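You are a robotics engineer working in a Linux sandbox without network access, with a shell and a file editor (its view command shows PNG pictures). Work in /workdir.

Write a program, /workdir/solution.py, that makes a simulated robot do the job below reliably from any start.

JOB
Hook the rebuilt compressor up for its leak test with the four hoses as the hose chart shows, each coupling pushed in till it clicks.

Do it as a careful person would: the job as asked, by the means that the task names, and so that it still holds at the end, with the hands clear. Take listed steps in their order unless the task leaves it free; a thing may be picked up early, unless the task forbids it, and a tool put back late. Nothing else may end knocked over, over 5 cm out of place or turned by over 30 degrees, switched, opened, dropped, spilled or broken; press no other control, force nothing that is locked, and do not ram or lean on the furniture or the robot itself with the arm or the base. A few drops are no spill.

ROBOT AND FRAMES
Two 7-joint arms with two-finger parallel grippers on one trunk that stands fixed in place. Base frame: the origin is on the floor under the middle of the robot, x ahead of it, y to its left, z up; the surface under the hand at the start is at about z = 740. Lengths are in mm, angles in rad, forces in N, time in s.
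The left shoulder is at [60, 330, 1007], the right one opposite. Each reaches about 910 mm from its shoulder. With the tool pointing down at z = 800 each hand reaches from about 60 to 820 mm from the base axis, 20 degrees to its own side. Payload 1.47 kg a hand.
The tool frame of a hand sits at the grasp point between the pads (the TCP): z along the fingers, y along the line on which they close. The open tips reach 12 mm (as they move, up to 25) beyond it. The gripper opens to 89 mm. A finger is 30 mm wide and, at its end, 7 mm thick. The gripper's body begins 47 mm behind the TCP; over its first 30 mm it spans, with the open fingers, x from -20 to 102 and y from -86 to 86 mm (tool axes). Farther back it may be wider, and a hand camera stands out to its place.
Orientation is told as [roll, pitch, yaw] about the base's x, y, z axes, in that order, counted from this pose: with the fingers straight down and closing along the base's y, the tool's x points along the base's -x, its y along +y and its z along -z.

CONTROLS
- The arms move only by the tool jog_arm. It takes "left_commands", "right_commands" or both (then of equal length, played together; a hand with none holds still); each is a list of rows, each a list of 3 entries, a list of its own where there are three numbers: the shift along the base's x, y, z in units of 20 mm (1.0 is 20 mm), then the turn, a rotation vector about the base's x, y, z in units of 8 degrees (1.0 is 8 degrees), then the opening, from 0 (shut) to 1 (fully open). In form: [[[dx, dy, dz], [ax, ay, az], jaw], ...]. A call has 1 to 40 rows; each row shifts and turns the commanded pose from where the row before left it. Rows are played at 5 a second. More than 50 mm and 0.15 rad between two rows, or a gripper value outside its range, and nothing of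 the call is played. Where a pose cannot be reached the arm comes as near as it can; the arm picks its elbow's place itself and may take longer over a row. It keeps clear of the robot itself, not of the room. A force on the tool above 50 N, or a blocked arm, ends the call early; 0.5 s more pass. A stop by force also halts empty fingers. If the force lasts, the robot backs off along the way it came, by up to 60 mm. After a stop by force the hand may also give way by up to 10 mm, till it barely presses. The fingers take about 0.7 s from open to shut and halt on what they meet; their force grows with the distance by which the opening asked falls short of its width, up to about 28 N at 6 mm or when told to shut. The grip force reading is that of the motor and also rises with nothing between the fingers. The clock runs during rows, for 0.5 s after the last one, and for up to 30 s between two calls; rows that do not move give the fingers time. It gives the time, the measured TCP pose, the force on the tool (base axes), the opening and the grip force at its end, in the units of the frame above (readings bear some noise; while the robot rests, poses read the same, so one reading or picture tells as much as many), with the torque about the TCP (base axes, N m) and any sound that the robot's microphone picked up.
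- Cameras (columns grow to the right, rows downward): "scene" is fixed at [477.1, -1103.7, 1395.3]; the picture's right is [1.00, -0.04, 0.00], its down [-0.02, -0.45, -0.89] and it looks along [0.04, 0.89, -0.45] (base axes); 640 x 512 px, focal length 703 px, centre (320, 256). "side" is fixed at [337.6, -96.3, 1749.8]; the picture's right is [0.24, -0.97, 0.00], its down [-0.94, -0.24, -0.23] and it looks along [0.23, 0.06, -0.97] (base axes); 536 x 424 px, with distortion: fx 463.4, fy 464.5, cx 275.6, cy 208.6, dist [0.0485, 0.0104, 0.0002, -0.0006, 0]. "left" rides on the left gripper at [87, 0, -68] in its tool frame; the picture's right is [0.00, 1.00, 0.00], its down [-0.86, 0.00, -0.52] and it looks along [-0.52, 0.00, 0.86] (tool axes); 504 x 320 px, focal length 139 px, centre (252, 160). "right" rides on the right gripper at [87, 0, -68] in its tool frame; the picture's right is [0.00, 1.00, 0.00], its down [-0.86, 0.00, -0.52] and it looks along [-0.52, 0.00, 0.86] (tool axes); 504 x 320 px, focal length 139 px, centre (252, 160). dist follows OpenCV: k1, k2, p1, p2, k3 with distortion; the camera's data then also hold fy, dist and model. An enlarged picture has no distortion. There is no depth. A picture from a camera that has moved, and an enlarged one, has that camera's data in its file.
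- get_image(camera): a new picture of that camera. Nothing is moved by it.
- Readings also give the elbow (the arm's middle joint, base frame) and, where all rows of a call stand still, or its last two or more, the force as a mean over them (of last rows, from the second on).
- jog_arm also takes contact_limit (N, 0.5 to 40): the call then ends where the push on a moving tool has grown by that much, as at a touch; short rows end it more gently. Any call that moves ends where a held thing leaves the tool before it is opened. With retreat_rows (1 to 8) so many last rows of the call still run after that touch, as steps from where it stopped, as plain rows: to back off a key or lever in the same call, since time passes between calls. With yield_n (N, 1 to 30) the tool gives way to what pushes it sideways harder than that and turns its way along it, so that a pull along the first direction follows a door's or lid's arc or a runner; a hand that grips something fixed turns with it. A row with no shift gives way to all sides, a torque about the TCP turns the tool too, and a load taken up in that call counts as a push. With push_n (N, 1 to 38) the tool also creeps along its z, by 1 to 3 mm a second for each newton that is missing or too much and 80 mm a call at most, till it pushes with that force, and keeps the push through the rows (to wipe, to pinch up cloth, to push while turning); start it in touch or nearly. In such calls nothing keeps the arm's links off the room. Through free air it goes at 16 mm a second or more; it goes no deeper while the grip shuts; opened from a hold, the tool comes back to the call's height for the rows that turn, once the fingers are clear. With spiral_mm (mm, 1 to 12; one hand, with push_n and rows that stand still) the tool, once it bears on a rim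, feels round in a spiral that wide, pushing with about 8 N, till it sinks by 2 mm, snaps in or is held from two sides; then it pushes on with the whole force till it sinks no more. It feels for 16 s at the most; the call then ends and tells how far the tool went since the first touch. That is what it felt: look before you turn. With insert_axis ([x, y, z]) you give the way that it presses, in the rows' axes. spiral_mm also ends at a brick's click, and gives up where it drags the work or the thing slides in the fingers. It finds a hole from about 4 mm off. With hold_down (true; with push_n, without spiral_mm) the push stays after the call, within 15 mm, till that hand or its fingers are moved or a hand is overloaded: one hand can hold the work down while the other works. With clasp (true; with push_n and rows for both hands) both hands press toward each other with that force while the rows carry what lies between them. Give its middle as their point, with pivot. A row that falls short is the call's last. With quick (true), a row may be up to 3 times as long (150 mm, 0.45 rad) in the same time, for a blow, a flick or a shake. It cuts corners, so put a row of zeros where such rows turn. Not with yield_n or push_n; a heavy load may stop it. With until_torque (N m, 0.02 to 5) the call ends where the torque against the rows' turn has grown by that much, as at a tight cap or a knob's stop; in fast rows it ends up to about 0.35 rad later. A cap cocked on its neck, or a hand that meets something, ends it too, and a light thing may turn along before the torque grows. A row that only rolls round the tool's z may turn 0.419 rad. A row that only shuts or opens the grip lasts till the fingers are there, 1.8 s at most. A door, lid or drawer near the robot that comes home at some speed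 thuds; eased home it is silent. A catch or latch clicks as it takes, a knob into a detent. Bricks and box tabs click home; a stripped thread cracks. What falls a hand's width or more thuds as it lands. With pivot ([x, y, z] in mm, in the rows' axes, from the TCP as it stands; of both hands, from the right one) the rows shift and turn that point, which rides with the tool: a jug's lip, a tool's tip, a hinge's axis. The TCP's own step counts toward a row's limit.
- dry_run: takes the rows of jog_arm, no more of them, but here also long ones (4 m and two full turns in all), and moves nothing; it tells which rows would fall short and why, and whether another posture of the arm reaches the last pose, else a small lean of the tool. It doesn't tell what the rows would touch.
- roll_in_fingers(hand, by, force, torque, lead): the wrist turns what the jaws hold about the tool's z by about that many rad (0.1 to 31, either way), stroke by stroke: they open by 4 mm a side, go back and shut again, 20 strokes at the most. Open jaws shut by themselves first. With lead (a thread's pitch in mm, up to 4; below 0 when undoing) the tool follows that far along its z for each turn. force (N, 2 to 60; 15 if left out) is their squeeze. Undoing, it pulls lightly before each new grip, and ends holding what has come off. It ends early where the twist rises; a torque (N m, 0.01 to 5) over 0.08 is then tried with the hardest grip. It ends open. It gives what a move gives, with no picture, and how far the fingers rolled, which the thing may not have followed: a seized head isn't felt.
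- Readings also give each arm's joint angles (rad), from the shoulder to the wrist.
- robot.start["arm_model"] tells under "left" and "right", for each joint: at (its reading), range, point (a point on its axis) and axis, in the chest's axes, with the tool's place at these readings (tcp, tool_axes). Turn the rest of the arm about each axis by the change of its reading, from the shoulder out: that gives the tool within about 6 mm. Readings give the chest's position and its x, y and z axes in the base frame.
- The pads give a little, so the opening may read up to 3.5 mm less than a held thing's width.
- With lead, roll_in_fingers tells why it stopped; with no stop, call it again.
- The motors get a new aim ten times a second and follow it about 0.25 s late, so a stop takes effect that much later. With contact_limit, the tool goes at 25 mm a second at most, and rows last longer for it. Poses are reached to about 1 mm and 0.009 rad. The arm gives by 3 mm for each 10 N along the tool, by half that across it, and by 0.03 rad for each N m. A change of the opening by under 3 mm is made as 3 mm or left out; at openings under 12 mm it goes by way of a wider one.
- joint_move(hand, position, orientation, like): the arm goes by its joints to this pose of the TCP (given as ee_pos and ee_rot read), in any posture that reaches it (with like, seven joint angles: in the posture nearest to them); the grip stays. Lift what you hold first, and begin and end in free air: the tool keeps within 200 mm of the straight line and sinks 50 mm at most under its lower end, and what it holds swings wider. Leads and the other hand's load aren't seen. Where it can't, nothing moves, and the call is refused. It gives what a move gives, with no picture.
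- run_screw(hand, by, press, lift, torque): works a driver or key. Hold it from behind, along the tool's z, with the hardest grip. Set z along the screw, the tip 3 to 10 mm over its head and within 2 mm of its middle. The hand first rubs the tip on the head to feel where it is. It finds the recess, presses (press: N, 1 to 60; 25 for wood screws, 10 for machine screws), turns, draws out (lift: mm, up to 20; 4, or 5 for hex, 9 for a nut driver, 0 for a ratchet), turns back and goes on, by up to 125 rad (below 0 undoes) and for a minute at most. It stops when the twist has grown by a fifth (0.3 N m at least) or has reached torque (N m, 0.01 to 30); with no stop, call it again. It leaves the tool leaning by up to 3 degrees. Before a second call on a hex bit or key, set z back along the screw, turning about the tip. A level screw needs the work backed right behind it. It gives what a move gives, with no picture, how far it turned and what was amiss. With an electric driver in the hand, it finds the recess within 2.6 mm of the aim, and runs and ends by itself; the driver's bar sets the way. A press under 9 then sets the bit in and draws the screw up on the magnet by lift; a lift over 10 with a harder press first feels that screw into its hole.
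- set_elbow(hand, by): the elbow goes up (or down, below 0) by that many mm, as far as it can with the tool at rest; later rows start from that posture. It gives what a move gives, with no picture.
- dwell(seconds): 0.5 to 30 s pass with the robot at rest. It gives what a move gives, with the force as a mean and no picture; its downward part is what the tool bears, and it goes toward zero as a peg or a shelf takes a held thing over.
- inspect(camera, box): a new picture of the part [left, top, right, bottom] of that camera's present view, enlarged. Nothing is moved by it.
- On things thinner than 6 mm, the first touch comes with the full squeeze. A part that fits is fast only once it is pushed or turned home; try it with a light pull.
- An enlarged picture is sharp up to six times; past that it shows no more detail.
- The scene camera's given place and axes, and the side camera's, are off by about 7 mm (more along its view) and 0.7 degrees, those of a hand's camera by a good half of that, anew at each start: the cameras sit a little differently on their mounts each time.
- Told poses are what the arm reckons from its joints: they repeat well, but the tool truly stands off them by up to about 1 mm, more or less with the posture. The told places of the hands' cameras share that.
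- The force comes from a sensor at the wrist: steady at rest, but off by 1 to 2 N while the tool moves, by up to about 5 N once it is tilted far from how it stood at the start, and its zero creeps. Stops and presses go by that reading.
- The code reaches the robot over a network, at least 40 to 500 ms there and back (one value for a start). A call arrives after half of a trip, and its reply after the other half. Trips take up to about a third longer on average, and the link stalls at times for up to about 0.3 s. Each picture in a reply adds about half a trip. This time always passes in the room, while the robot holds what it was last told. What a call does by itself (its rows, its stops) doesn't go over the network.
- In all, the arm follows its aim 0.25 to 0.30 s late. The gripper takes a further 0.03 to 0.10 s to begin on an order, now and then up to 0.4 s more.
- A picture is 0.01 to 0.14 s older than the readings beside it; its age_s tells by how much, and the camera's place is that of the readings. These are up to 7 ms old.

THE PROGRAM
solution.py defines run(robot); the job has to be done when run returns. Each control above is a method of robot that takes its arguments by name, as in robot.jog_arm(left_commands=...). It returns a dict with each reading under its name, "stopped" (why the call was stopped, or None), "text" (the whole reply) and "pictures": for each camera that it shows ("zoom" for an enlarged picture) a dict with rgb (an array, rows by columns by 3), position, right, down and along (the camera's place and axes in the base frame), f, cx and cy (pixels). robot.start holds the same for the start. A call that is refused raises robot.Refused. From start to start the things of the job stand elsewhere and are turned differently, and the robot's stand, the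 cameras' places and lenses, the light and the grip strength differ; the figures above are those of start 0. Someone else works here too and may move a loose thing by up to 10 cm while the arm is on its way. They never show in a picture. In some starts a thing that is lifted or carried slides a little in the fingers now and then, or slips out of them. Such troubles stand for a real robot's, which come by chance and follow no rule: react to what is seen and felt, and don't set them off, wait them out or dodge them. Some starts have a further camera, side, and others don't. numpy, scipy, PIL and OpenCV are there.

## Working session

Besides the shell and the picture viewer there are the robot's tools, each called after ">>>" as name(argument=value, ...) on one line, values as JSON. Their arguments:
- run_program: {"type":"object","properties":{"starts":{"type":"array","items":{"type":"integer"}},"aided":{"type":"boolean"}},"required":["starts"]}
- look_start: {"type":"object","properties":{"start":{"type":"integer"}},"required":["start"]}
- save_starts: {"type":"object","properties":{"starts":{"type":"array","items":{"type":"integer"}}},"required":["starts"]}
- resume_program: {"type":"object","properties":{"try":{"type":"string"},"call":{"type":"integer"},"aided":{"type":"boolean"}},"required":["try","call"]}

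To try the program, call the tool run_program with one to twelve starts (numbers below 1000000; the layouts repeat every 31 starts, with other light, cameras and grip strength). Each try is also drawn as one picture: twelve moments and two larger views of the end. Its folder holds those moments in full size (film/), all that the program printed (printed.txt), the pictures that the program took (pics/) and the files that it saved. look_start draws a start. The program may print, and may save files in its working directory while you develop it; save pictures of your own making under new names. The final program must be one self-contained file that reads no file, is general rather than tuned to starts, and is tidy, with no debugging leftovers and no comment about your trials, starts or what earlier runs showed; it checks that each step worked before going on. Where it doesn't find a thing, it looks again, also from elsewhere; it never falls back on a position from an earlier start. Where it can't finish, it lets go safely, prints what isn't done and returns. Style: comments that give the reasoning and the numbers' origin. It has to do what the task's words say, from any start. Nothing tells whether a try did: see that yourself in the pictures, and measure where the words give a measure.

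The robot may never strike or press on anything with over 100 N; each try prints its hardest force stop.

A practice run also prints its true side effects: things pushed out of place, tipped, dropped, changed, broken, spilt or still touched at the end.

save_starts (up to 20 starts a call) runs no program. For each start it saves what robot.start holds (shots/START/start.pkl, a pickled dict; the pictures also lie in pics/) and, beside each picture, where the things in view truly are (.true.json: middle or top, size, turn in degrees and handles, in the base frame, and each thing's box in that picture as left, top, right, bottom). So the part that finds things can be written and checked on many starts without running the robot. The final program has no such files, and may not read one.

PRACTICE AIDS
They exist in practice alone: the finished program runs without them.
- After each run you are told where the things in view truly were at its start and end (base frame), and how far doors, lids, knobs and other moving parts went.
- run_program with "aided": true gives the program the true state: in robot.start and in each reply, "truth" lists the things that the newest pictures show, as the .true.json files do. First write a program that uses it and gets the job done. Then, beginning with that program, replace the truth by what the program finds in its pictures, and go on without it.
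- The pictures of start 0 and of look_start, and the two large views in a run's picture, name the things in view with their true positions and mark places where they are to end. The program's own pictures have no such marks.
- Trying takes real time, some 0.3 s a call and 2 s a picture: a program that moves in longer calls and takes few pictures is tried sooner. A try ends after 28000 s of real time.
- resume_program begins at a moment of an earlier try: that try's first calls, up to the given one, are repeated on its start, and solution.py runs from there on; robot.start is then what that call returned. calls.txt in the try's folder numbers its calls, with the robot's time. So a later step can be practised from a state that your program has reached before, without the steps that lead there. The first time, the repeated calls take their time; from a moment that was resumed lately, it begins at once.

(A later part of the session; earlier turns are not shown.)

>>> run_program(starts=[17,56,57,59,61,37,58,60,49,32,34,38], aided=true)

```text
start 17: the program ran to its end; ended at 1325 s after 627 calls; force stops 0; side effects: none; picture: runs/019_start17/film.png
truly, at the start (base frame, mm): green hose middle [620.0, 53.0, 745.0]; green coupling middle [609.0, -159.0, 748.0], turned 9.0 degrees; green coupling middle [613.0, 265.0, 748.0], turned -153.0 degrees; yellow hose middle [449.0, 130.0, 745.0]; yellow coupling middle [445.0, -137.0, 748.0], turned 15.0 degrees; yellow coupling middle [454.0, 398.0, 748.0], turned -159.0 degrees; blue hose middle [594.0, -85.0, 745.0]; blue coupling middle [603.0, 162.0, 748.0], turned -164.0 degrees; blue coupling middle [586.0, -332.0, 748.0], turned 12.0 degrees; red hose middle [533.0, -66.0, 745.0];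 red coupling middle [540.0, 191.0, 748.0], turned -164.0 degrees; red coupling middle [526.0, -324.0, 748.0], turned 13.0 degrees; sight glass middle [525.0, 425.0, 758.0], turned -90.0 degrees; high-side valve middle [585.0, 425.0, 766.0], turned -90.0 degrees; high-side gauge middle [660.0, 425.0, 792.0], turned -90.0 degrees; high-side handwheel middle [490.0, 535.0, 748.0], turned 90.0 degrees
truly, at the end (base frame, mm): green hose middle [678.0, 113.0, 924.0]; green coupling middle [675.0, 75.0, 804.0], turned 133.0 degrees; green coupling middle [675.0, 170.0, 823.0], turned -164.0 degrees; yellow hose middle [685.0, 149.0, 956.0]; yellow coupling middle [675.0, 25.0, 804.0], turned 179.0 degrees; yellow coupling middle [675.0, 285.0, 856.0], turned -71.0 degrees; blue hose middle [690.0, -141.0, 963.0]; blue coupling middle [675.0, -25.0, 804.0], turned -177.0 degrees; blue coupling middle [675.0, -276.0, 902.0], turned -7.0 degrees; red hose middle [691.0, -188.0, 970.0]; red coupling middle [675.0, -75.0, 804.0], turned -178.0 degrees; red coupling middle [675.0, -324.0, 902.0], turned 65.0 degrees; sight glass middle [525.0, 425.0, 758.0], turned -90.0 degrees; high-side valve middle [585.0, 425.0, 766.0], turned -90.0 degrees; high-side handwheel middle [490.0, 535.0, 748.0], turned 90.0 degrees; high-side gauge middle [660.0, 425.0, 792.0], turned -90.0 degrees
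[627] All eight couplings have clicked in. steps 11 odd 1

start 56: the program ran to its end; ended at 1009 s after 471 calls; force stops 0; side effects: none; picture: runs/019_start56/film.png
truly, at the start (base frame, mm): green hose middle [566.0, 131.0, 745.0]; green coupling middle [543.0, -79.0, 748.0], turned 24.0 degrees; green coupling middle [616.0, 337.0, 748.0], turned -161.0 degrees; yellow hose middle [506.0, 74.0, 747.0]; yellow coupling middle [535.0, -191.0, 748.0], turned 2.0 degrees; yellow coupling middle [436.0, 330.0, 748.0], turned 24.0 degrees; blue hose middle [605.0, 124.0, 747.0]; blue coupling middle [582.0, 370.0, 748.0], turned 5.0 degrees; blue coupling middle [625.0, -122.0, 748.0], turned 1.0 degrees; red hose middle [456.0, 27.0, 745.0]; red coupling middle [515.0, 277.0, 748.0], turned -112.0 degrees; red coupling middle [401.0, -225.0, 748.0], turned 4.0 degrees
truly, at the end (base frame, mm): green hose middle [677.0, 163.0, 924.0]; green coupling middle [675.0, 125.0, 804.0], turned 135.0 degrees; green coupling middle [675.0, 220.0, 823.0], turned -161.0 degrees; yellow hose middle [686.0, 200.0, 956.0]; yellow coupling middle [675.0, 75.0, 804.0], turned -136.0 degrees; yellow coupling middle [675.0, 335.0, 856.0], turned -80.0 degrees; blue hose middle [684.0, -89.0, 965.0]; blue coupling middle [675.0, 25.0, 804.0], turned 139.0 degrees; blue coupling middle [675.0, -226.0, 902.0], turned 123.0 degrees; red hose middle [690.0, -138.0, 970.0]; red coupling middle [675.0, -25.0, 804.0], turned -179.0 degrees; red coupling middle [675.0, -274.0, 902.0], turned 34.0 degrees; sight glass middle [525.0, 475.0, 758.0], turned -90.0 degrees; high-side valve middle [585.0, 475.0, 766.0], turned -90.0 degrees; high-side gauge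 middle [660.0, 475.0, 792.0], turned -90.0 degrees; high-side handwheel middle [490.0, 585.0, 748.0], turned 90.0 degrees
[471] All eight couplings have clicked in. steps 9 odd 0

start 57: the program ran to its end; ended at 970 s after 446 calls; force stops 0; side effects: none; picture: runs/019_start57/film.png
truly, at the start (base frame, mm): green hose middle [507.0, -15.0, 750.0]; green coupling middle [558.0, -220.0, 748.0], turned 9.0 degrees; green coupling middle [422.0, 178.0, 749.0], turned 119.0 degrees; yellow hose middle [494.0, -18.0, 747.0]; yellow coupling middle [435.0, -278.0, 748.0], turned 173.0 degrees; yellow coupling middle [586.0, 232.0, 748.0], turned 155.0 degrees; blue hose middle [596.0, -90.0, 745.0]; blue coupling middle [621.0, 157.0, 748.0], turned -167.0 degrees; blue coupling middle [572.0, -336.0, 748.0], turned 9.0 degrees; red hose middle [488.0, -50.0, 745.0]; red coupling middle [506.0, 206.0, 748.0], turned -156.0 degrees; red coupling middle [472.0, -308.0, 748.0], turned 21.0 degrees
truly, at the end (base frame, mm): green hose middle [676.0, 114.0, 924.0]; green coupling middle [675.0, 75.0, 804.0], turned 97.0 degrees; green coupling middle [675.0, 170.0, 823.0], turned -164.0 degrees; yellow hose middle [682.0, 148.0, 955.0]; yellow coupling middle [675.0, 25.0, 804.0], turned 134.0 degrees; yellow coupling middle [675.0, 285.0, 856.0], turned 26.0 degrees; blue hose middle [689.0, -140.0, 964.0]; blue coupling middle [675.0, -25.0, 804.0], turned -180.0 degrees; blue coupling middle [675.0, -276.0, 902.0], turned 65.0 degrees; red hose middle [683.0, -187.0, 971.0]; red coupling middle [675.0, -75.0, 804.0], turned -180.0 degrees; red coupling middle [675.0, -324.0, 902.0], turned 54.0 degrees; sight glass middle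 [525.0, 425.0, 758.0], turned -90.0 degrees; high-side valve middle [585.0, 425.0, 766.0], turned -90.0 degrees; high-side handwheel middle [490.0, 535.0, 748.0], turned 90.0 degrees; high-side gauge middle [660.0, 425.0, 792.0], turned -90.0 degrees
[446] All eight couplings have clicked in. steps 8 odd 0

start 59: the program ran to its end; ended at 1110 s after 498 calls; force stops 0; side effects: none; picture: runs/019_start59/film.png
truly, at the start (base frame, mm): green hose middle [590.0, 68.0, 748.0]; green coupling middle [644.0, -137.0, 749.0], turned -76.0 degrees; green coupling middle [525.0, 271.0, 748.0], turned -131.0 degrees; yellow hose middle [431.0, -53.0, 745.0]; yellow coupling middle [425.0, -320.0, 748.0], turned 14.0 degrees; yellow coupling middle [439.0, 214.0, 748.0], turned -160.0 degrees; blue hose middle [617.0, 17.0, 745.0]; blue coupling middle [608.0, 263.0, 748.0], turned -129.0 degrees; blue coupling middle [587.0, -227.0, 748.0], turned 2.0 degrees; red hose middle [540.0, -160.0, 745.0]; red coupling middle [508.0, 96.0, 748.0], turned -155.0 degrees; red coupling middle [571.0, -415.0, 748.0], turned 23.0 degrees; sight glass middle [525.0, 425.0, 758.0], turned -90.0 degrees; high-side valve middle [585.0, 425.0, 766.0], turned -90.0 degrees; high-side gauge middle [660.0, 425.0, 792.0], turned -90.0 degrees
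truly, at the end (base frame, mm): green hose middle [677.0, 113.0, 924.0]; green coupling middle [675.0, 75.0, 804.0], turned 114.0 degrees; green coupling middle [675.0, 170.0, 823.0], turned -164.0 degrees; yellow hose middle [685.0, 149.0, 956.0]; yellow coupling middle [675.0, 25.0, 804.0], turned 179.0 degrees; yellow coupling middle [675.0, 285.0, 856.0], turned -35.0 degrees; blue hose middle [684.0, -139.0, 965.0]; blue coupling middle [675.0, -25.0, 804.0], turned -179.0 degrees; blue coupling middle [675.0, -276.0, 902.0], turned 81.0 degrees; red hose middle [686.0, -188.0, 971.0]; red coupling middle [675.0, -75.0, 804.0], turned -180.0 degrees; red coupling middle [675.0, -324.0, 902.0], turned 78.0 degrees; sight glass middle [525.0, 425.0, 758.0], turned -90.0 degrees; high-side valve middle [585.0, 425.0, 766.0], turned -90.0 degrees; high-side handwheel middle [490.0, 535.0, 748.0], turned 90.0 degrees; high-side gauge middle [660.0, 425.0, 792.0], turned -90.0 degrees
[498] All eight couplings have clicked in. steps 9 odd 1

start 61: the program ran to its end; ended at 979 s after 451 calls; force stops 0; side effects: none; picture: runs/019_start61/film.png
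truly, at the start (base frame, mm): green hose middle [600.0, 33.0, 745.0]; green coupling middle [598.0, -180.0, 748.0], turned 15.0 degrees; green coupling middle [593.0, 245.0, 748.0], turned -154.0 degrees; yellow hose middle [463.0, 99.0, 745.0]; yellow coupling middle [408.0, -162.0, 748.0], turned 17.0 degrees; yellow coupling middle [521.0, 361.0, 748.0], turned -175.0 degrees; blue hose middle [555.0, 29.0, 745.0]; blue coupling middle [527.0, 275.0, 748.0], turned -146.0 degrees; blue coupling middle [584.0, -217.0, 748.0], turned 34.0 degrees; red hose middle [493.0, -130.0, 747.0]; red coupling middle [428.0, 119.0, 749.0], turned 108.0 degrees; red coupling middle [541.0, -382.0, 748.0], turned 28.0 degrees; sight glass middle [525.0, 425.0, 758.0], turned -90.0 degrees; high-side valve middle [585.0, 425.0, 766.0], turned -90.0 degrees; high-side gauge middle [660.0, 425.0, 792.0], turned -90.0 degrees
truly, at the end (base frame, mm): green hose middle [681.0, 116.0, 924.0]; green coupling middle [675.0, 75.0, 804.0], turned 180.0 degrees; green coupling middle [675.0, 170.0, 823.0], turned -104.0 degrees; yellow hose middle [682.0, 148.0, 956.0]; yellow coupling middle [675.0, 25.0, 804.0], turned 179.0 degrees; yellow coupling middle [675.0, 285.0, 856.0], turned -62.0 degrees; blue hose middle [688.0, -139.0, 965.0]; blue coupling middle [675.0, -25.0, 804.0], turned -179.0 degrees; blue coupling middle [675.0, -275.0, 902.0], turned 68.0 degrees; red hose middle [682.0, -187.0, 971.0]; red coupling middle [675.0, -75.0, 804.0], turned -179.0 degrees; red coupling middle [675.0, -324.0, 902.0], turned 73.0 degrees; sight glass middle [525.0, 425.0, 758.0], turned -90.0 degrees; high-side valve middle [585.0, 425.0, 766.0], turned -90.0 degrees; high-side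 handwheel middle [490.0, 535.0, 748.0], turned 90.0 degrees; high-side gauge middle [660.0, 425.0, 792.0], turned -90.0 degrees
[451] All eight couplings have clicked in. steps 8 odd 0

start 37: the program ran to its end; ended at 1181 s after 495 calls; force stops 0; side effects: none; picture: runs/019_start37/film.png
truly, at the start (base frame, mm): green hose middle [565.0, 115.0, 745.0]; green coupling middle [542.0, -96.0, 748.0], turned 13.0 degrees; green coupling middle [600.0, 324.0, 748.0], turned -166.0 degrees; yellow hose middle [484.0, 44.0, 747.0]; yellow coupling middle [484.0, -223.0, 748.0], turned -88.0 degrees; yellow coupling middle [503.0, 311.0, 748.0], turned -164.0 degrees; blue hose middle [620.0, 43.0, 764.0]; blue coupling middle [694.0, 258.0, 841.0], turned -91.0 degrees; blue coupling middle [578.0, -197.0, 748.0], turned -7.0 degrees; red hose middle [476.0, -97.0, 745.0]; red coupling middle [544.0, 151.0, 748.0], turned -173.0 degrees; red coupling middle [428.0, -350.0, 748.0], turned 21.0 degrees
truly, at the end (base frame, mm): green hose middle [677.0, 114.0, 924.0]; green coupling middle [675.0, 75.0, 804.0], turned 114.0 degrees; green coupling middle [675.0, 171.0, 823.0], turned -165.0 degrees; yellow hose middle [684.0, 149.0, 956.0]; yellow coupling middle [675.0, 25.0, 804.0], turned 179.0 degrees; yellow coupling middle [675.0, 285.0, 856.0], turned -58.0 degrees; blue hose middle [686.0, -135.0, 965.0]; blue coupling middle [675.0, -25.0, 804.0], turned 171.0 degrees; blue coupling middle [675.0, -275.0, 902.0], turned 162.0 degrees; red hose middle [682.0, -186.0, 971.0]; red coupling middle [675.0, -75.0, 804.0], turned -179.0 degrees; red coupling middle [675.0, -324.0, 902.0], turned 54.0 degrees; sight glass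 middle [525.0, 425.0, 758.0], turned -90.0 degrees; high-side valve middle [585.0, 425.0, 766.0], turned -90.0 degrees; high-side handwheel middle [490.0, 535.0, 748.0], turned 90.0 degrees; high-side gauge middle [660.0, 425.0, 792.0], turned -90.0 degrees
[495] All eight couplings have clicked in. steps 9 odd 0

start 58: the program ran to its end; ended at 1323 s after 601 calls; force stops 0; side effects: none; picture: runs/019_start58/film.png
truly, at the start (base frame, mm): green hose middle [619.0, 98.0, 764.0]; green coupling middle [666.0, -107.0, 772.0], turned 3.0 degrees; green coupling middle [576.0, 306.0, 748.0], turned 13.0 degrees; yellow hose middle [499.0, 95.0, 745.0]; yellow coupling middle [547.0, -168.0, 748.0], turned 33.0 degrees; yellow coupling middle [451.0, 358.0, 748.0], turned -137.0 degrees; blue hose middle [619.0, -1.0, 745.0]; blue coupling middle [609.0, 246.0, 748.0], turned -154.0 degrees; blue coupling middle [626.0, -249.0, 748.0], turned 26.0 degrees; red hose middle [457.0, 24.0, 745.0]; red coupling middle [448.0, 281.0, 748.0], turned -152.0 degrees; red coupling middle [465.0, -234.0, 748.0], turned 21.0 degrees
truly, at the end (base frame, mm): green hose middle [676.0, 161.0, 924.0]; green coupling middle [674.0, 125.0, 804.0], turned 149.0 degrees; green coupling middle [675.0, 220.0, 823.0], turned 155.0 degrees; yellow hose middle [685.0, 200.0, 956.0]; yellow coupling middle [675.0, 75.0, 804.0], turned 180.0 degrees; yellow coupling middle [675.0, 335.0, 856.0], turned -31.0 degrees; blue hose middle [684.0, -89.0, 965.0]; blue coupling middle [675.0, 25.0, 804.0], turned -176.0 degrees; blue coupling middle [675.0, -226.0, 902.0], turned 70.0 degrees; red hose middle [690.0, -139.0, 970.0]; red coupling middle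 [675.0, -26.0, 804.0], turned -178.0 degrees; red coupling middle [675.0, -274.0, 902.0], turned 33.0 degrees; sight glass middle [525.0, 475.0, 758.0], turned -90.0 degrees; high-side valve middle [585.0, 475.0, 766.0], turned -90.0 degrees; high-side gauge middle [660.0, 475.0, 792.0], turned -90.0 degrees; high-side handwheel middle [490.0, 585.0, 748.0], turned 90.0 degrees
[601] All eight couplings have clicked in. steps 13 odd 3

start 60: the program ran to its end; ended at 1136 s after 521 calls; force stops 0; side effects: none; picture: runs/019_start60/film.png
truly, at the start (base frame, mm): green hose middle [655.0, -282.0, 845.0]; green coupling middle [766.0, -446.0, 842.0], turned -65.0 degrees; green coupling middle [535.0, -135.0, 761.0], turned 126.0 degrees; yellow hose middle [431.0, 49.0, 745.0]; yellow coupling middle [379.0, -213.0, 748.0], turned 4.0 degrees; yellow coupling middle [485.0, 311.0, 748.0], turned -169.0 degrees; blue hose middle [555.0, -50.0, 749.0]; blue coupling middle [580.0, 191.0, 748.0], turned -177.0 degrees; blue coupling middle [458.0, -273.0, 748.0], turned 147.0 degrees; red hose middle [531.0, -163.0, 745.0]; red coupling middle [517.0, 93.0, 748.0], turned -169.0 degrees; red coupling middle [562.0, -418.0, 748.0], turned 25.0 degrees; sight glass middle [525.0, 375.0, 758.0], turned -90.0 degrees; high-side valve middle [585.0, 375.0, 766.0], turned -90.0 degrees; high-side gauge middle [660.0, 375.0, 792.0], turned -90.0 degrees
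truly, at the end (base frame, mm): green hose middle [677.0, 64.0, 924.0]; green coupling middle [675.0, 25.0, 804.0], turned 79.0 degrees; green coupling middle [675.0, 120.0, 823.0], turned -133.0 degrees; yellow hose middle [685.0, 100.0, 956.0]; yellow coupling middle [675.0, -25.0, 804.0], turned 175.0 degrees; yellow coupling middle [675.0, 235.0, 856.0], turned -32.0 degrees; blue hose middle [686.0, -185.0, 964.0]; blue coupling middle [675.0, -75.0, 804.0], turned 1.0 degrees; blue coupling middle [675.0, -325.0, 902.0], turned -135.0 degrees; red hose middle [684.0, -238.0, 971.0]; red coupling middle [675.0, -125.0, 804.0], turned 169.0 degrees; red coupling middle [675.0, -374.0, 902.0], turned 79.0 degrees; sight glass middle [525.0, 375.0, 758.0], turned -90.0 degrees; high-side handwheel middle [490.0, 485.0, 748.0], turned 90.0 degrees; high-side valve middle [585.0, 375.0, 766.0], turned -90.0 degrees; high-side gauge middle [660.0, 375.0, 792.0], turned -90.0 degrees
[521] All eight couplings have clicked in. steps 9 odd 1

start 49: the program ran to its end; ended at 1060 s after 500 calls; force stops 0; side effects: none; picture: runs/019_start49/film.png
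truly, at the start (base frame, mm): green hose middle [544.0, 119.0, 745.0]; green coupling middle [548.0, -93.0, 748.0], turned 28.0 degrees; green coupling middle [549.0, 332.0, 748.0], turned -162.0 degrees; yellow hose middle [465.0, 31.0, 745.0]; yellow coupling middle [454.0, -236.0, 748.0], turned 13.0 degrees; yellow coupling middle [477.0, 299.0, 748.0], turned -160.0 degrees; blue hose middle [593.0, -117.0, 745.0]; blue coupling middle [584.0, 131.0, 748.0], turned -160.0 degrees; blue coupling middle [602.0, -364.0, 748.0], turned 16.0 degrees; red hose middle [520.0, -26.0, 745.0]; red coupling middle [510.0, 231.0, 748.0], turned -148.0 degrees; red coupling middle [530.0, -284.0, 748.0], turned 27.0 degrees; sight glass middle [525.0, 425.0, 758.0], turned -90.0 degrees; high-side valve middle [585.0, 425.0, 766.0], turned -90.0 degrees; high-side gauge middle [660.0, 425.0, 792.0], turned -90.0 degrees
truly, at the end (base frame, mm): green hose middle [675.0, 114.0, 924.0]; green coupling middle [675.0, 75.0, 804.0], turned 87.0 degrees; green coupling middle [675.0, 170.0, 823.0], turned -164.0 degrees; yellow hose middle [685.0, 149.0, 956.0]; yellow coupling middle [675.0, 25.0, 804.0], turned 180.0 degrees; yellow coupling middle [675.0, 285.0, 856.0], turned -64.0 degrees; blue hose middle [686.0, -139.0, 964.0]; blue coupling middle [675.0, -25.0, 804.0], turned -179.0 degrees; blue coupling middle [675.0, -276.0, 902.0], turned 62.0 degrees; red hose middle [688.0, -187.0, 970.0]; red coupling middle [675.0, -75.0, 804.0], turned -179.0 degrees; red coupling middle [675.0, -324.0, 902.0], turned 66.0 degrees; sight glass middle [525.0, 425.0, 758.0], turned -90.0 degrees; high-side valve middle [585.0, 425.0, 766.0], turned -90.0 degrees; high-side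 handwheel middle [490.0, 535.0, 748.0], turned 90.0 degrees; high-side gauge middle [660.0, 425.0, 792.0], turned -90.0 degrees
[500] All eight couplings have clicked in. steps 10 odd 1

start 32: the program ran to its end; ended at 1143 s after 539 calls; force stops 0; side effects: none; picture: runs/019_start32/film.png
truly, at the start (base frame, mm): green hose middle [561.0, 25.0, 745.0]; green coupling middle [575.0, -187.0, 748.0], turned 28.0 degrees; green coupling middle [546.0, 237.0, 748.0], turned -155.0 degrees; yellow hose middle [453.0, 77.0, 745.0]; yellow coupling middle [400.0, -183.0, 748.0], turned -4.0 degrees; yellow coupling middle [462.0, 343.0, 748.0], turned -153.0 degrees; blue hose middle [589.0, -82.0, 745.0]; blue coupling middle [585.0, 165.0, 748.0], turned -162.0 degrees; blue coupling middle [593.0, -330.0, 748.0], turned 13.0 degrees; red hose middle [485.0, -94.0, 745.0]; red coupling middle [506.0, 163.0, 748.0], turned -172.0 degrees; red coupling middle [464.0, -350.0, 748.0], turned 5.0 degrees
truly, at the end (base frame, mm): green hose middle [675.0, 114.0, 924.0]; green coupling middle [675.0, 75.0, 804.0], turned 81.0 degrees; green coupling middle [675.0, 171.0, 823.0], turned -164.0 degrees; yellow hose middle [685.0, 149.0, 956.0]; yellow coupling middle [675.0, 25.0, 804.0], turned 179.0 degrees; yellow coupling middle [675.0, 285.0, 856.0], turned -36.0 degrees; blue hose middle [686.0, -137.0, 965.0]; blue coupling middle [675.0, -25.0, 804.0], turned -179.0 degrees; blue coupling middle [675.0, -275.0, 902.0], turned 109.0 degrees; red hose middle [681.0, -186.0, 971.0]; red coupling middle [675.0, -75.0, 804.0], turned -179.0 degrees; red coupling middle [675.0, -324.0, 902.0], turned 67.0 degrees; sight glass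 middle [525.0, 425.0, 758.0], turned -90.0 degrees; high-side valve middle [585.0, 425.0, 766.0], turned -90.0 degrees; high-side handwheel middle [490.0, 535.0, 748.0], turned 90.0 degrees; high-side gauge middle [660.0, 425.0, 792.0], turned -90.0 degrees
[539] All eight couplings have clicked in. steps 11 odd 3

start 34: the program ran to its end; ended at 1103 s after 444 calls; force stops 0; side effects: none; picture: runs/019_start34/film.png
truly, at the start (base frame, mm): green hose middle [510.0, 240.0, 749.0]; green coupling middle [368.0, 86.0, 748.0], turned 132.0 degrees; green coupling middle [612.0, 424.0, 748.0], turned 157.0 degrees; yellow hose middle [520.0, 156.0, 745.0]; yellow coupling middle [561.0, -107.0, 748.0], turned 15.0 degrees; yellow coupling middle [458.0, 416.0, 748.0], turned -138.0 degrees; blue hose middle [586.0, 23.0, 745.0]; blue coupling middle [605.0, 270.0, 748.0], turned -161.0 degrees; blue coupling middle [567.0, -223.0, 748.0], turned 14.0 degrees; red hose middle [490.0, 183.0, 748.0]; red coupling middle [553.0, 430.0, 748.0], turned -22.0 degrees; red coupling middle [481.0, -72.0, 748.0], turned 3.0 degrees
truly, at the end (base frame, mm): green hose middle [680.0, 216.0, 924.0]; green coupling middle [675.0, 175.0, 804.0], turned -165.0 degrees; green coupling middle [675.0, 270.0, 823.0], turned -121.0 degrees; yellow hose middle [686.0, 249.0, 956.0]; yellow coupling middle [675.0, 125.0, 804.0], turned -169.0 degrees; yellow coupling middle [675.0, 385.0, 856.0], turned -65.0 degrees; blue hose middle [690.0, -39.0, 964.0]; blue coupling middle [675.0, 75.0, 804.0], turned -171.0 degrees; blue coupling middle [675.0, -175.0, 902.0], turned 64.0 degrees; red hose middle [684.0, -89.0, 971.0]; red coupling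 middle [675.0, 25.0, 804.0], turned 139.0 degrees; red coupling middle [675.0, -224.0, 902.0], turned 76.0 degrees; sight glass middle [525.0, 525.0, 758.0], turned -90.0 degrees; high-side valve middle [585.0, 525.0, 766.0], turned -90.0 degrees; suction cap middle [505.0, -580.0, 748.0], turned 90.0 degrees; high-side gauge middle [660.0, 525.0, 792.0], turned -90.0 degrees
[444] All eight couplings have clicked in. steps 8 odd 0

start 38: the program ran to its end; ended at 1219 s after 540 calls; force stops 0; side effects: none; picture: runs/019_start38/film.png
truly, at the start (base frame, mm): green hose middle [630.0, 147.0, 745.0]; green coupling middle [611.0, -65.0, 748.0], turned 15.0 degrees; green coupling middle [651.0, 358.0, 748.0], turned -158.0 degrees; yellow hose middle [500.0, 144.0, 745.0]; yellow coupling middle [464.0, -121.0, 748.0], turned 8.0 degrees; yellow coupling middle [537.0, 409.0, 748.0], turned -166.0 degrees; blue hose middle [631.0, 190.0, 747.0]; blue coupling middle [559.0, 427.0, 748.0], turned -160.0 degrees; blue coupling middle [688.0, -51.0, 748.0], turned -165.0 degrees; red hose middle [515.0, 42.0, 745.0]; red coupling middle [560.0, 296.0, 748.0], turned -157.0 degrees; red coupling middle [463.0, -210.0, 748.0], turned 8.0 degrees; sight glass middle [575.0, 525.0, 758.0], turned -90.0 degrees
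truly, at the end (base frame, mm): green hose middle [730.0, 215.0, 924.0]; green coupling middle [725.0, 175.0, 804.0], turned -163.0 degrees; green coupling middle [725.0, 270.0, 823.0], turned -143.0 degrees; yellow hose middle [736.0, 249.0, 956.0]; yellow coupling middle [725.0, 125.0, 804.0], turned -168.0 degrees; yellow coupling middle [725.0, 385.0, 856.0], turned -78.0 degrees; blue hose middle [739.0, -42.0, 874.0]; blue coupling middle [725.0, 75.0, 804.0], turned -81.0 degrees; blue coupling middle [681.0, -186.0, 752.0], turned 122.0 degrees; red hose middle [744.0, -87.0, 968.0]; red coupling middle [725.0, 25.0, 804.0], turned -173.0 degrees; red coupling middle [725.0, -224.0, 902.0], turned 32.0 degrees; sight glass middle [575.0, 525.0, 758.0], turned -90.0 degrees; suction cap middle [555.0, -580.0, 748.0], turned 90.0 degrees; high-side valve middle [635.0, 525.0, 766.0], turned -90.0 degrees; high-side gauge middle [710.0, 525.0, 792.0], turned -90.0 degrees
[540] Not done: blue hose at S steps 7 odd 0
```

```bash
cd /workdir && wc -l src/*.py && cat src/10_head.py && tail -60 runs/019_start38/trace.txt | cut -c1-220
```

```text
   72 src/10_head.py
  102 src/20_view.py
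  108 src/30_sockets.py
   22 src/35_chart.py
  183 src/40_couplings.py
  210 src/50_hand.py
  152 src/55_grasps.py
  491 src/60_job.py
 1340 total
"""Hook the compressor up for its leak test: four hoses, eight push-in couplings.

The hand cameras find the sockets (which also calibrates the cameras' mounts),
read the hose chart and find the couplings.  A hose is done one end at a time:
a hand takes the coupling from above, stands it upright, measures how it sits
in the fingers and pushes it down into its socket until it snaps.

Lengths are in mm, forces in N, angles in rad; the frame is the robot's base.
"""
import itertools
from collections import namedtuple

import cv2
import numpy as np
from scipy import ndimage
from scipy.optimize import least_squares
from scipy.spatial import ConvexHull
from scipy.spatial.transform import Rotation

UP = np.array([0.0, 0.0, 1.0])
BENCH = 740.0                      # height of the bench top, from the task

# Sockets as the chart lists them, left to right, with the height of their
# mouths over the bench; the height tells which unit a socket belongs to.
SOCKETS = {"INLET": 104.0, "N2": 71.0, "GAS": 52.0, "VAC": 52.0,
           "LOW": 52.0, "HIGH": 52.0, "S": 150.0, "D": 150.0}
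HOLE_RADIUS = 5.8                  # a socket's hole with its steel ring

# A coupling's parts as (from, to, radius) along its axis, which points to the
# nipple; 0 is the middle of the coloured body.  49 mm in all, 16 mm thick.
NIPPLE = (11.0, 23.5, 3.2)
BODY = (-11.0, 11.0, 8.2)
FERRULE = (-25.0, -11.0, 5.4)
HOSE_STUB = (-35.0, -25.0, 4.2)    # the hose runs straight for about this long
HOSE_BEYOND = (-60.0, -33.0, 6.5)  # where it may be bent either way

# The hoses' colours as (log red/green, log blue/green), measured in pictures.
COLOURS = {"yellow": (0.3, -1.7), "green": (-1.1, -0.7), "blue": (-0.8, 0.7), "red": (1.5, -0.1)}


# ---------------------------------------------------------------- geometry

def unit(v):
    return np.asarray(v, float) / np.linalg.norm(v)


def turn(vector):
    """Rotation matrix of a rotation vector."""
    return Rotation.from_rotvec(vector).as_matrix()


def turn_between(start, end):
    """Rotation vector (base axes) that takes one orientation to another."""
    return Rotation.from_matrix(end @ start.T).as_rotvec()


def frame(z, x):
    """Orientation with this z axis, and its x axis as near to x as can be."""
    z = unit(z)
    x = unit(np.asarray(x, float) - z * np.dot(x, z))
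    return np.column_stack([x, np.cross(z, x), z])


def across(axis):
    """Two unit vectors square to the axis and to each other."""
    return frame(axis, np.eye(3)[np.argmin(np.abs(axis))]).T[:2]


def ramp(value, low, high):
    """0 at low, 1 at high, straight between; low may be the greater."""
    return np.clip((value - low) / (high - low), 0.0, 1.0)

[355]    blue S 0 []
[355]    blue S 0 []
[356] go left [-0.01 -0.07 -0.07  0.    0.08 -0.05 -0.04] [ 291.1  375.9 1188.9]
[357] PLAN left green GAS Grip 75
[363] pick left [ 0.    0.02 -1.  ] 0.26 28.0 [1.56 0.2  0.08] [-0.05 -1.   -0.  ] [0.04 0.06] ERR [0.85 0.73 0.63] tilt 89/90
[363] flat -0.3 ERR [0.83 0.37 0.31] tilt 89/90
[365] width 16.3 [0.3 1.  2.9] [ 0.67 -0.02  0.45] depth -0.1
[368] score 1.71 slide -1.0 tip -0.01
[368] held [-6.37 -0.   22.61] 0.25 seen [-7.07  0.   21.89] 0.24 hole [-0.47 -0.16  0.  ] ERR [-0.07  0.11  0.49] tilt 1/1
[382] push 24.6/0 22.4/2 21.5/5 20.5/9 17.6/8 17.6/12 17.0/16 16.5/20 16.2/22 15.6/26 15.4/28 11.3/26 [-0.8 -0.2 25.6] True snapped bent [-0.38  2.83 -0.  ] wrist 850 [-0.23  0.88  0.75  1.97 -2.48  1.31  2.43] [ 312.   
[384] eased [-0.44 -0.14 11.37] [-1.4  0.2  4.5] [-0.    0.24 -0.01]
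[388] go left [-0.05  0.04  0.01  0.01  0.04 -0.05 -0.03] [ -73.   539.2 1171. ]
[388] =====
[396] go left [-0.05  0.04  0.01  0.    0.05 -0.04 -0.03] [ -73.2  539.2 1172. ]
[404] go right [-0.04  0.04  0.01  0.01  0.04 -0.04 -0.02] [ -72.9 -540.1 1171. ]
[404] loose [('green', [674.0, 468.0, 759.0], [-0.2, 0.7, -0.7]), ('blue', [680.0, -187.0, 751.0], [-0.6, -0.7, -0.4])]
[404]    green N2 0 [11, 16, 17]
[404]    green N2 0 [51, 51, 51]
[404]    blue S 0 []
[404]    blue S 0 []
[412] go left [-0.05  0.04  0.01  0.01  0.04 -0.04 -0.04] [ -73.   540.3 1170. ]
[420] go right [-0.05  0.03  0.01  0.01  0.04 -0.04 -0.03] [ -74.1 -540.8 1168.9]
[420] loose [('green', [674.0, 468.0, 759.0], [-0.2, 0.7, -0.7]), ('blue', [680.0, -187.0, 752.0], [-0.6, -0.7, -0.4])]
[420]    green N2 0 [12, 16, 17]
[420]    green N2 0 [51, 51, 51]
[420]    blue S 0 []
[420]    blue S 0 []
[434] go left [-0.05  0.04  0.01  0.    0.05 -0.04 -0.04] [ -72.9  540.  1170.8]
[448] go right [-0.04  0.04  0.01  0.01  0.03 -0.04 -0.02] [ -72.1 -541.  1170.1]
[448] loose [('green', [674.0, 468.0, 759.0], [-0.2, 0.7, -0.7]), ('blue', [680.0, -187.0, 752.0], [-0.6, -0.7, -0.4])]
[448]    green N2 0 [13, 17, 23]
[448]    green N2 0 [51, 51, 51]
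[448]    blue S 0 []
[448]    blue S 0 []
[449] go left [-0.01  0.04 -0.01 -0.    0.02 -0.04  0.  ] [ -47.   569.1 1149.1]
[450] PLAN left green N2 Grip 13
[456] pick left [ 0.92 -0.12 -0.37] 0.26 22.0 [-1.49 -0.23  0.26] [-0.16  0.7  -0.69] [0.03 0.04] ERR [-0.9  -0.38  0.45] tilt 46/45
[458] width 17.7 [-0.5  1.2  1. ] [ 0.19  0.27 -0.49] depth 2.0
[461] score 1.78 slide -0.0 tip 0.01
[461] held [-6.49  0.   19.79] 0.26 seen [-6.49  0.   19.79] 0.27 hole [-0.83 -0.3   0.  ] ERR [-0.87 -0.31  0.45] tilt 0/1
[474] push 23.4/-0 21.9/2 21.2/5 20.1/9 17.4/8 17.3/11 16.6/15 16.2/19 15.6/22 15.2/26 10.5/23 [-0.2  1.3 22.6] True snapped bent [ 0.05  2.27 -0.05] wrist 848 [ 2.26 -1.34 -1.9   2.13 -2.87  1.45  1.94] [ 283.   520.9 1
[476] eased [-0.5  -0.02 10.55] [-0.5  0.9  4.4] [0.13 0.05 0.21]
[480] go left [-0.05  0.04  0.01  0.    0.04 -0.04 -0.03] [ -73.1  540.  1171.2]
[480] =====
[488] go left [-0.05  0.04  0.01  0.01  0.05 -0.05 -0.03] [ -74.   538.8 1172. ]
[496] go right [-0.04  0.03  0.01  0.01  0.04 -0.04 -0.02] [ -71.9 -541.9 1169.2]
[496] loose [('blue', [680.0, -187.0, 752.0], [-0.6, -0.7, -0.4])]
[496]    blue S 0 []
[496]    blue S 0 []
[504] go left [-0.05  0.04  0.01  0.    0.05 -0.04 -0.03] [ -73.   540.  1170.7]
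[512] go right [-0.04  0.03  0.01  0.    0.04 -0.04 -0.03] [ -72.9 -541.1 1169.8]
[512] loose [('blue', [680.0, -187.0, 752.0], [-0.6, -0.7, -0.4])]
[512]    blue S 0 []
[512]    blue S 0 []
[526] go left [-0.06  0.05  0.01  0.    0.05 -0.05 -0.04] [ -74.1  538.  1171.9]
[540] go right [-0.04  0.03  0.01  0.01  0.03 -0.03 -0.02] [ -72.1 -542.2 1169.2]
[540] loose [('blue', [680.0, -187.0, 752.0], [-0.6, -0.7, -0.4])]
[540]    blue S 0 []
[540]    blue S 0 []
[540] Not done: blue hose at S
```

```bash
cd /workdir && cat src/55_grasps.py
```

```text
# ---------------------------------------------------------------- grips and rakes

Grip = namedtuple("Grip", "pose approach lean gap")   # lean: of the tool toward the hose
Rake = namedtuple("Rake", "pose pull")                # shut fingers set down, then drawn by pull

FINGER_TIP = 24.5                                     # of nearly shut fingers, beyond the TCP
FINGER_CORNER = np.array([-15.0, 0.0, FINGER_TIP])    # on the nipple's side
FINGER_THICK = 7.0


def box_points(x, y, z):
    """Points at most 12 mm apart that fill a box."""
    lines = [np.linspace(low, high, int((high - low) / 12) + 2) for low, high in (x, y, z)]
    return np.stack(np.meshgrid(*lines), -1).reshape(-1, 3)


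# The hand in tool axes, measured in pictures of it: the fingers' links, the
# body, the box at its back and the camera.
HAND_POINTS = np.concatenate([
    box_points((-10, 10), (-65, 65), (-70, -36)), box_points((-30, 30), (-50, 50), (-190, -50)),
    box_points((-53, -36), (-15, 15), (-122, -88)), box_points((36, 108), (-16, 16), (-125, -68))])
# The wrist's housing juts out 146 mm from the tool's axis, on a side that the arm picks.
WRIST_POINTS = np.column_stack([146 * RING, np.full(len(RING), -267.0)])

# What stands on the bench, as boxes (socket, x range, y range, height) from
# that socket's foot, measured in pictures: the gauge manifold with its rack of
# parts, the pump, the nitrogen tap, the panel and the compressor.
UNITS = (("INLET", (-200, 0), (170, 420), 60), ("INLET", (-175, 20), (120, 160), 47),
         ("INLET", (-47, 17), (125, 155), 97),
         ("INLET", (-28, 190), (-46, 46), 10), ("INLET", (-27, 62), (-36, 36), 91),
         ("INLET", (62, 190), (-45, 45), 115), ("INLET", (-13, 13), (-13, 13), 104),
         ("N2", (-22, 22), (-22, 22), 6), ("N2", (-16, 85), (-16, 16), 71),
         ("GAS", (-30, 85), (-176, 26), 38), ("GAS", (-13, 13), (-163, 13), 52),
         ("GAS", (45, 85), (-176, 26), 95), ("S", (-20, 170), (-100, 52), 10),
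         ("S", (-22, 170), (-84, 36), 135), ("S", (-13, 13), (-61, 13), 150))


def hand_points(pose, gap):
    """Points that fill the hand at this pose and opening, and a ring for the wrist."""
    half = gap / 2 + FINGER_THICK
    fingers = [box_points((-15, 15), (-half, half), (12, FINGER_TIP)),
               box_points((-15, 15), (-half - 4, half + 4), (-30, 10))]
    return pose.position + np.concatenate([*fingers, HAND_POINTS, WRIST_POINTS]) @ pose.axes.T


def lowest_of_wrist(pose):
    return (pose.position + WRIST_POINTS @ pose.axes.T)[:, 2].min()


def clearance(points, boxes):
    """How far the points keep from the boxes, at the least; below 0 inside of one."""
    return min((np.maximum(low - points, points - high).max(axis=1).min() for low, high in boxes),
               default=np.inf)


def make_grip(coupling, approach, lean, gap, bench):
    """The grip of a coupling from this side, and how far past its axis the fingers reach.

    The camera is on the hose's side and the tool leans that way: once the
    coupling stands upright, the camera is on top and the wrist well over the
    bench.  The fingers stop 2 mm short of the body's end, to clear the socket.
    """
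    axis = coupling.axis
    approach = frame(axis, approach)[:, 0]
    axes = frame(approach * np.cos(lean) + axis * np.sin(lean), -axis)
    position = coupling.centre + (BODY[1] - 2) * axis - axes @ FINGER_CORNER
    lowest = (position + FINGER_TIP * axes[:, 2])[2] - np.abs(axes[2, :2]) @ [15.0, gap / 2 + FINGER_THICK]
    depth = min(2.0, (lowest - bench - 0.5) / max(-approach[2], 0.05))
    return Grip(Pose(position + depth * approach, axes), approach, lean, gap), depth


def in_tool(coupling, pose):
    return coupling._replace(centre=(coupling.centre - pose.position) @ pose.axes,
                             axis=coupling.axis @ pose.axes)


def in_base(held, pose):
    return held._replace(centre=pose.position + pose.axes @ held.centre, axis=pose.axes @ held.axis)


def upright(hand, held, tip):
    """The tool's pose that stands a held coupling on its nipple at this place.

    The tool points away from the robot, and 11 degrees down at the least for the wrist's
    sake.  Straight before the shoulder it turns outward, or joint 5 would come to its end.
    """
    ahead, left, _ = tip - hand.linkage.shoulder
    outward = np.clip(np.degrees(np.arctan2(hand.side * left, ahead)) + 30, 0, 20)
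    axes = pitched(90 - max(np.degrees(lean_of(held)), 11), hand.side * outward)
    return Pose(tip - axes @ (held.centre + NIPPLE[1] * held.axis), axes)


def hovering(hand, held, mouth):
    """Upright over a socket, and so far beyond it that the coupling does not hide the hole.

    The more the tool leans, the more nearly its camera looks straight down.
    """
    pose = upright(hand, held, mouth + 27 * UP)
    return shifted(pose, (40 * max(lean_of(held), 0.2) - 2) * np.cross(pose.axes[:, 1], -UP))


def crowding(grip, coupling, others, views, bench):
    """The share of the fingertips' room that other hoses and couplings take up."""
    side = np.arange(9.0, grip.gap / 2 + FINGER_THICK + 2.1, 2.0)
    grid = np.meshgrid(np.linspace(-16, 16, 9), np.concatenate([side, -side]), [24.0, 17.0, 10.0])
    points = grip.pose.position + np.stack(grid, -1).reshape(-1, 3) @ grip.pose.axes.T
    # A hose can only be where every view that shows the place has one; and
    # higher than two lying hoses it would give way.
    taken, shown = points[:, 2] < bench + 16, np.zeros(len(points), bool)
    for view in views:
        pixels = view.project(points)[0]
        shows = view.shows(pixels)
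        taken &= (sample(view.hoses(but=coupling.colour), pixels) > 0.5) | ~shows
        shown |= shows
    taken &= shown
    for other in others:           # their ferrules and nipples have no colour
        along = np.clip((points - other.centre) @ other.axis, FERRULE[0], NIPPLE[1])
        taken |= np.linalg.norm(points - other.centre - np.outer(along, other.axis), axis=1) < 5.5
    return taken.mean()


def lies_under(views, colour, other):
    """Whether the other hose cuts this one into pieces in any view."""
    for view in views:
        pieces, _ = ndimage.label(view.mask(colour) > 0.3, np.ones((3, 3)))
        touched = np.unique(pieces[ndimage.binary_dilation(view.mask(other) > 0.5, iterations=3)])
        boxes = ndimage.find_objects(pieces)
        span = (view.told_position[2] - BENCH) / view.f
        lengths = [span * max(s.stop - s.start for s in boxes[label - 1]) for label in touched if label]
        if sum(length > 35 for length in lengths) > 1:       # longer than a coupling's body
            return True
    return False


def hose_spots(views, coupling, bench):
    """Places on a coupling's hose, ever further from it, where two views or more agree on it."""
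    level = coupling.centre[:2, None] + np.arange(-200, 201, 5.0)
    grid = np.stack(np.meshgrid(*level, bench + np.arange(4, 120, 5.0)), -1)
    votes = np.zeros(grid.shape[:-1])
    for view in views:             # a view in which it is missing counts half: it may be hidden there
        pixels = view.project(grid)[0]
        votes += np.where(sample(view.mask(coupling.colour), pixels) > 0.5, 1.0, -0.5 * view.shows(pixels))
    distance = np.linalg.norm(grid - coupling.centre, axis=-1)
    # Bridge the ferrule, and the gaps where other hoses cross.
    pieces, _ = ndimage.label(ndimage.binary_dilation((votes >= 2) | (distance < 30), iterations=2))
    joined = (votes >= 2) & (pieces == pieces.flat[distance.argmin()])
    for along in (45, 90, 140, 200):
        here = joined & (np.abs(distance - along) < 5)
        if here.any():             # the lowest of equals
            yield grid[here][np.argmax(votes[here] - 0.02 * grid[here][:, 2])]
```

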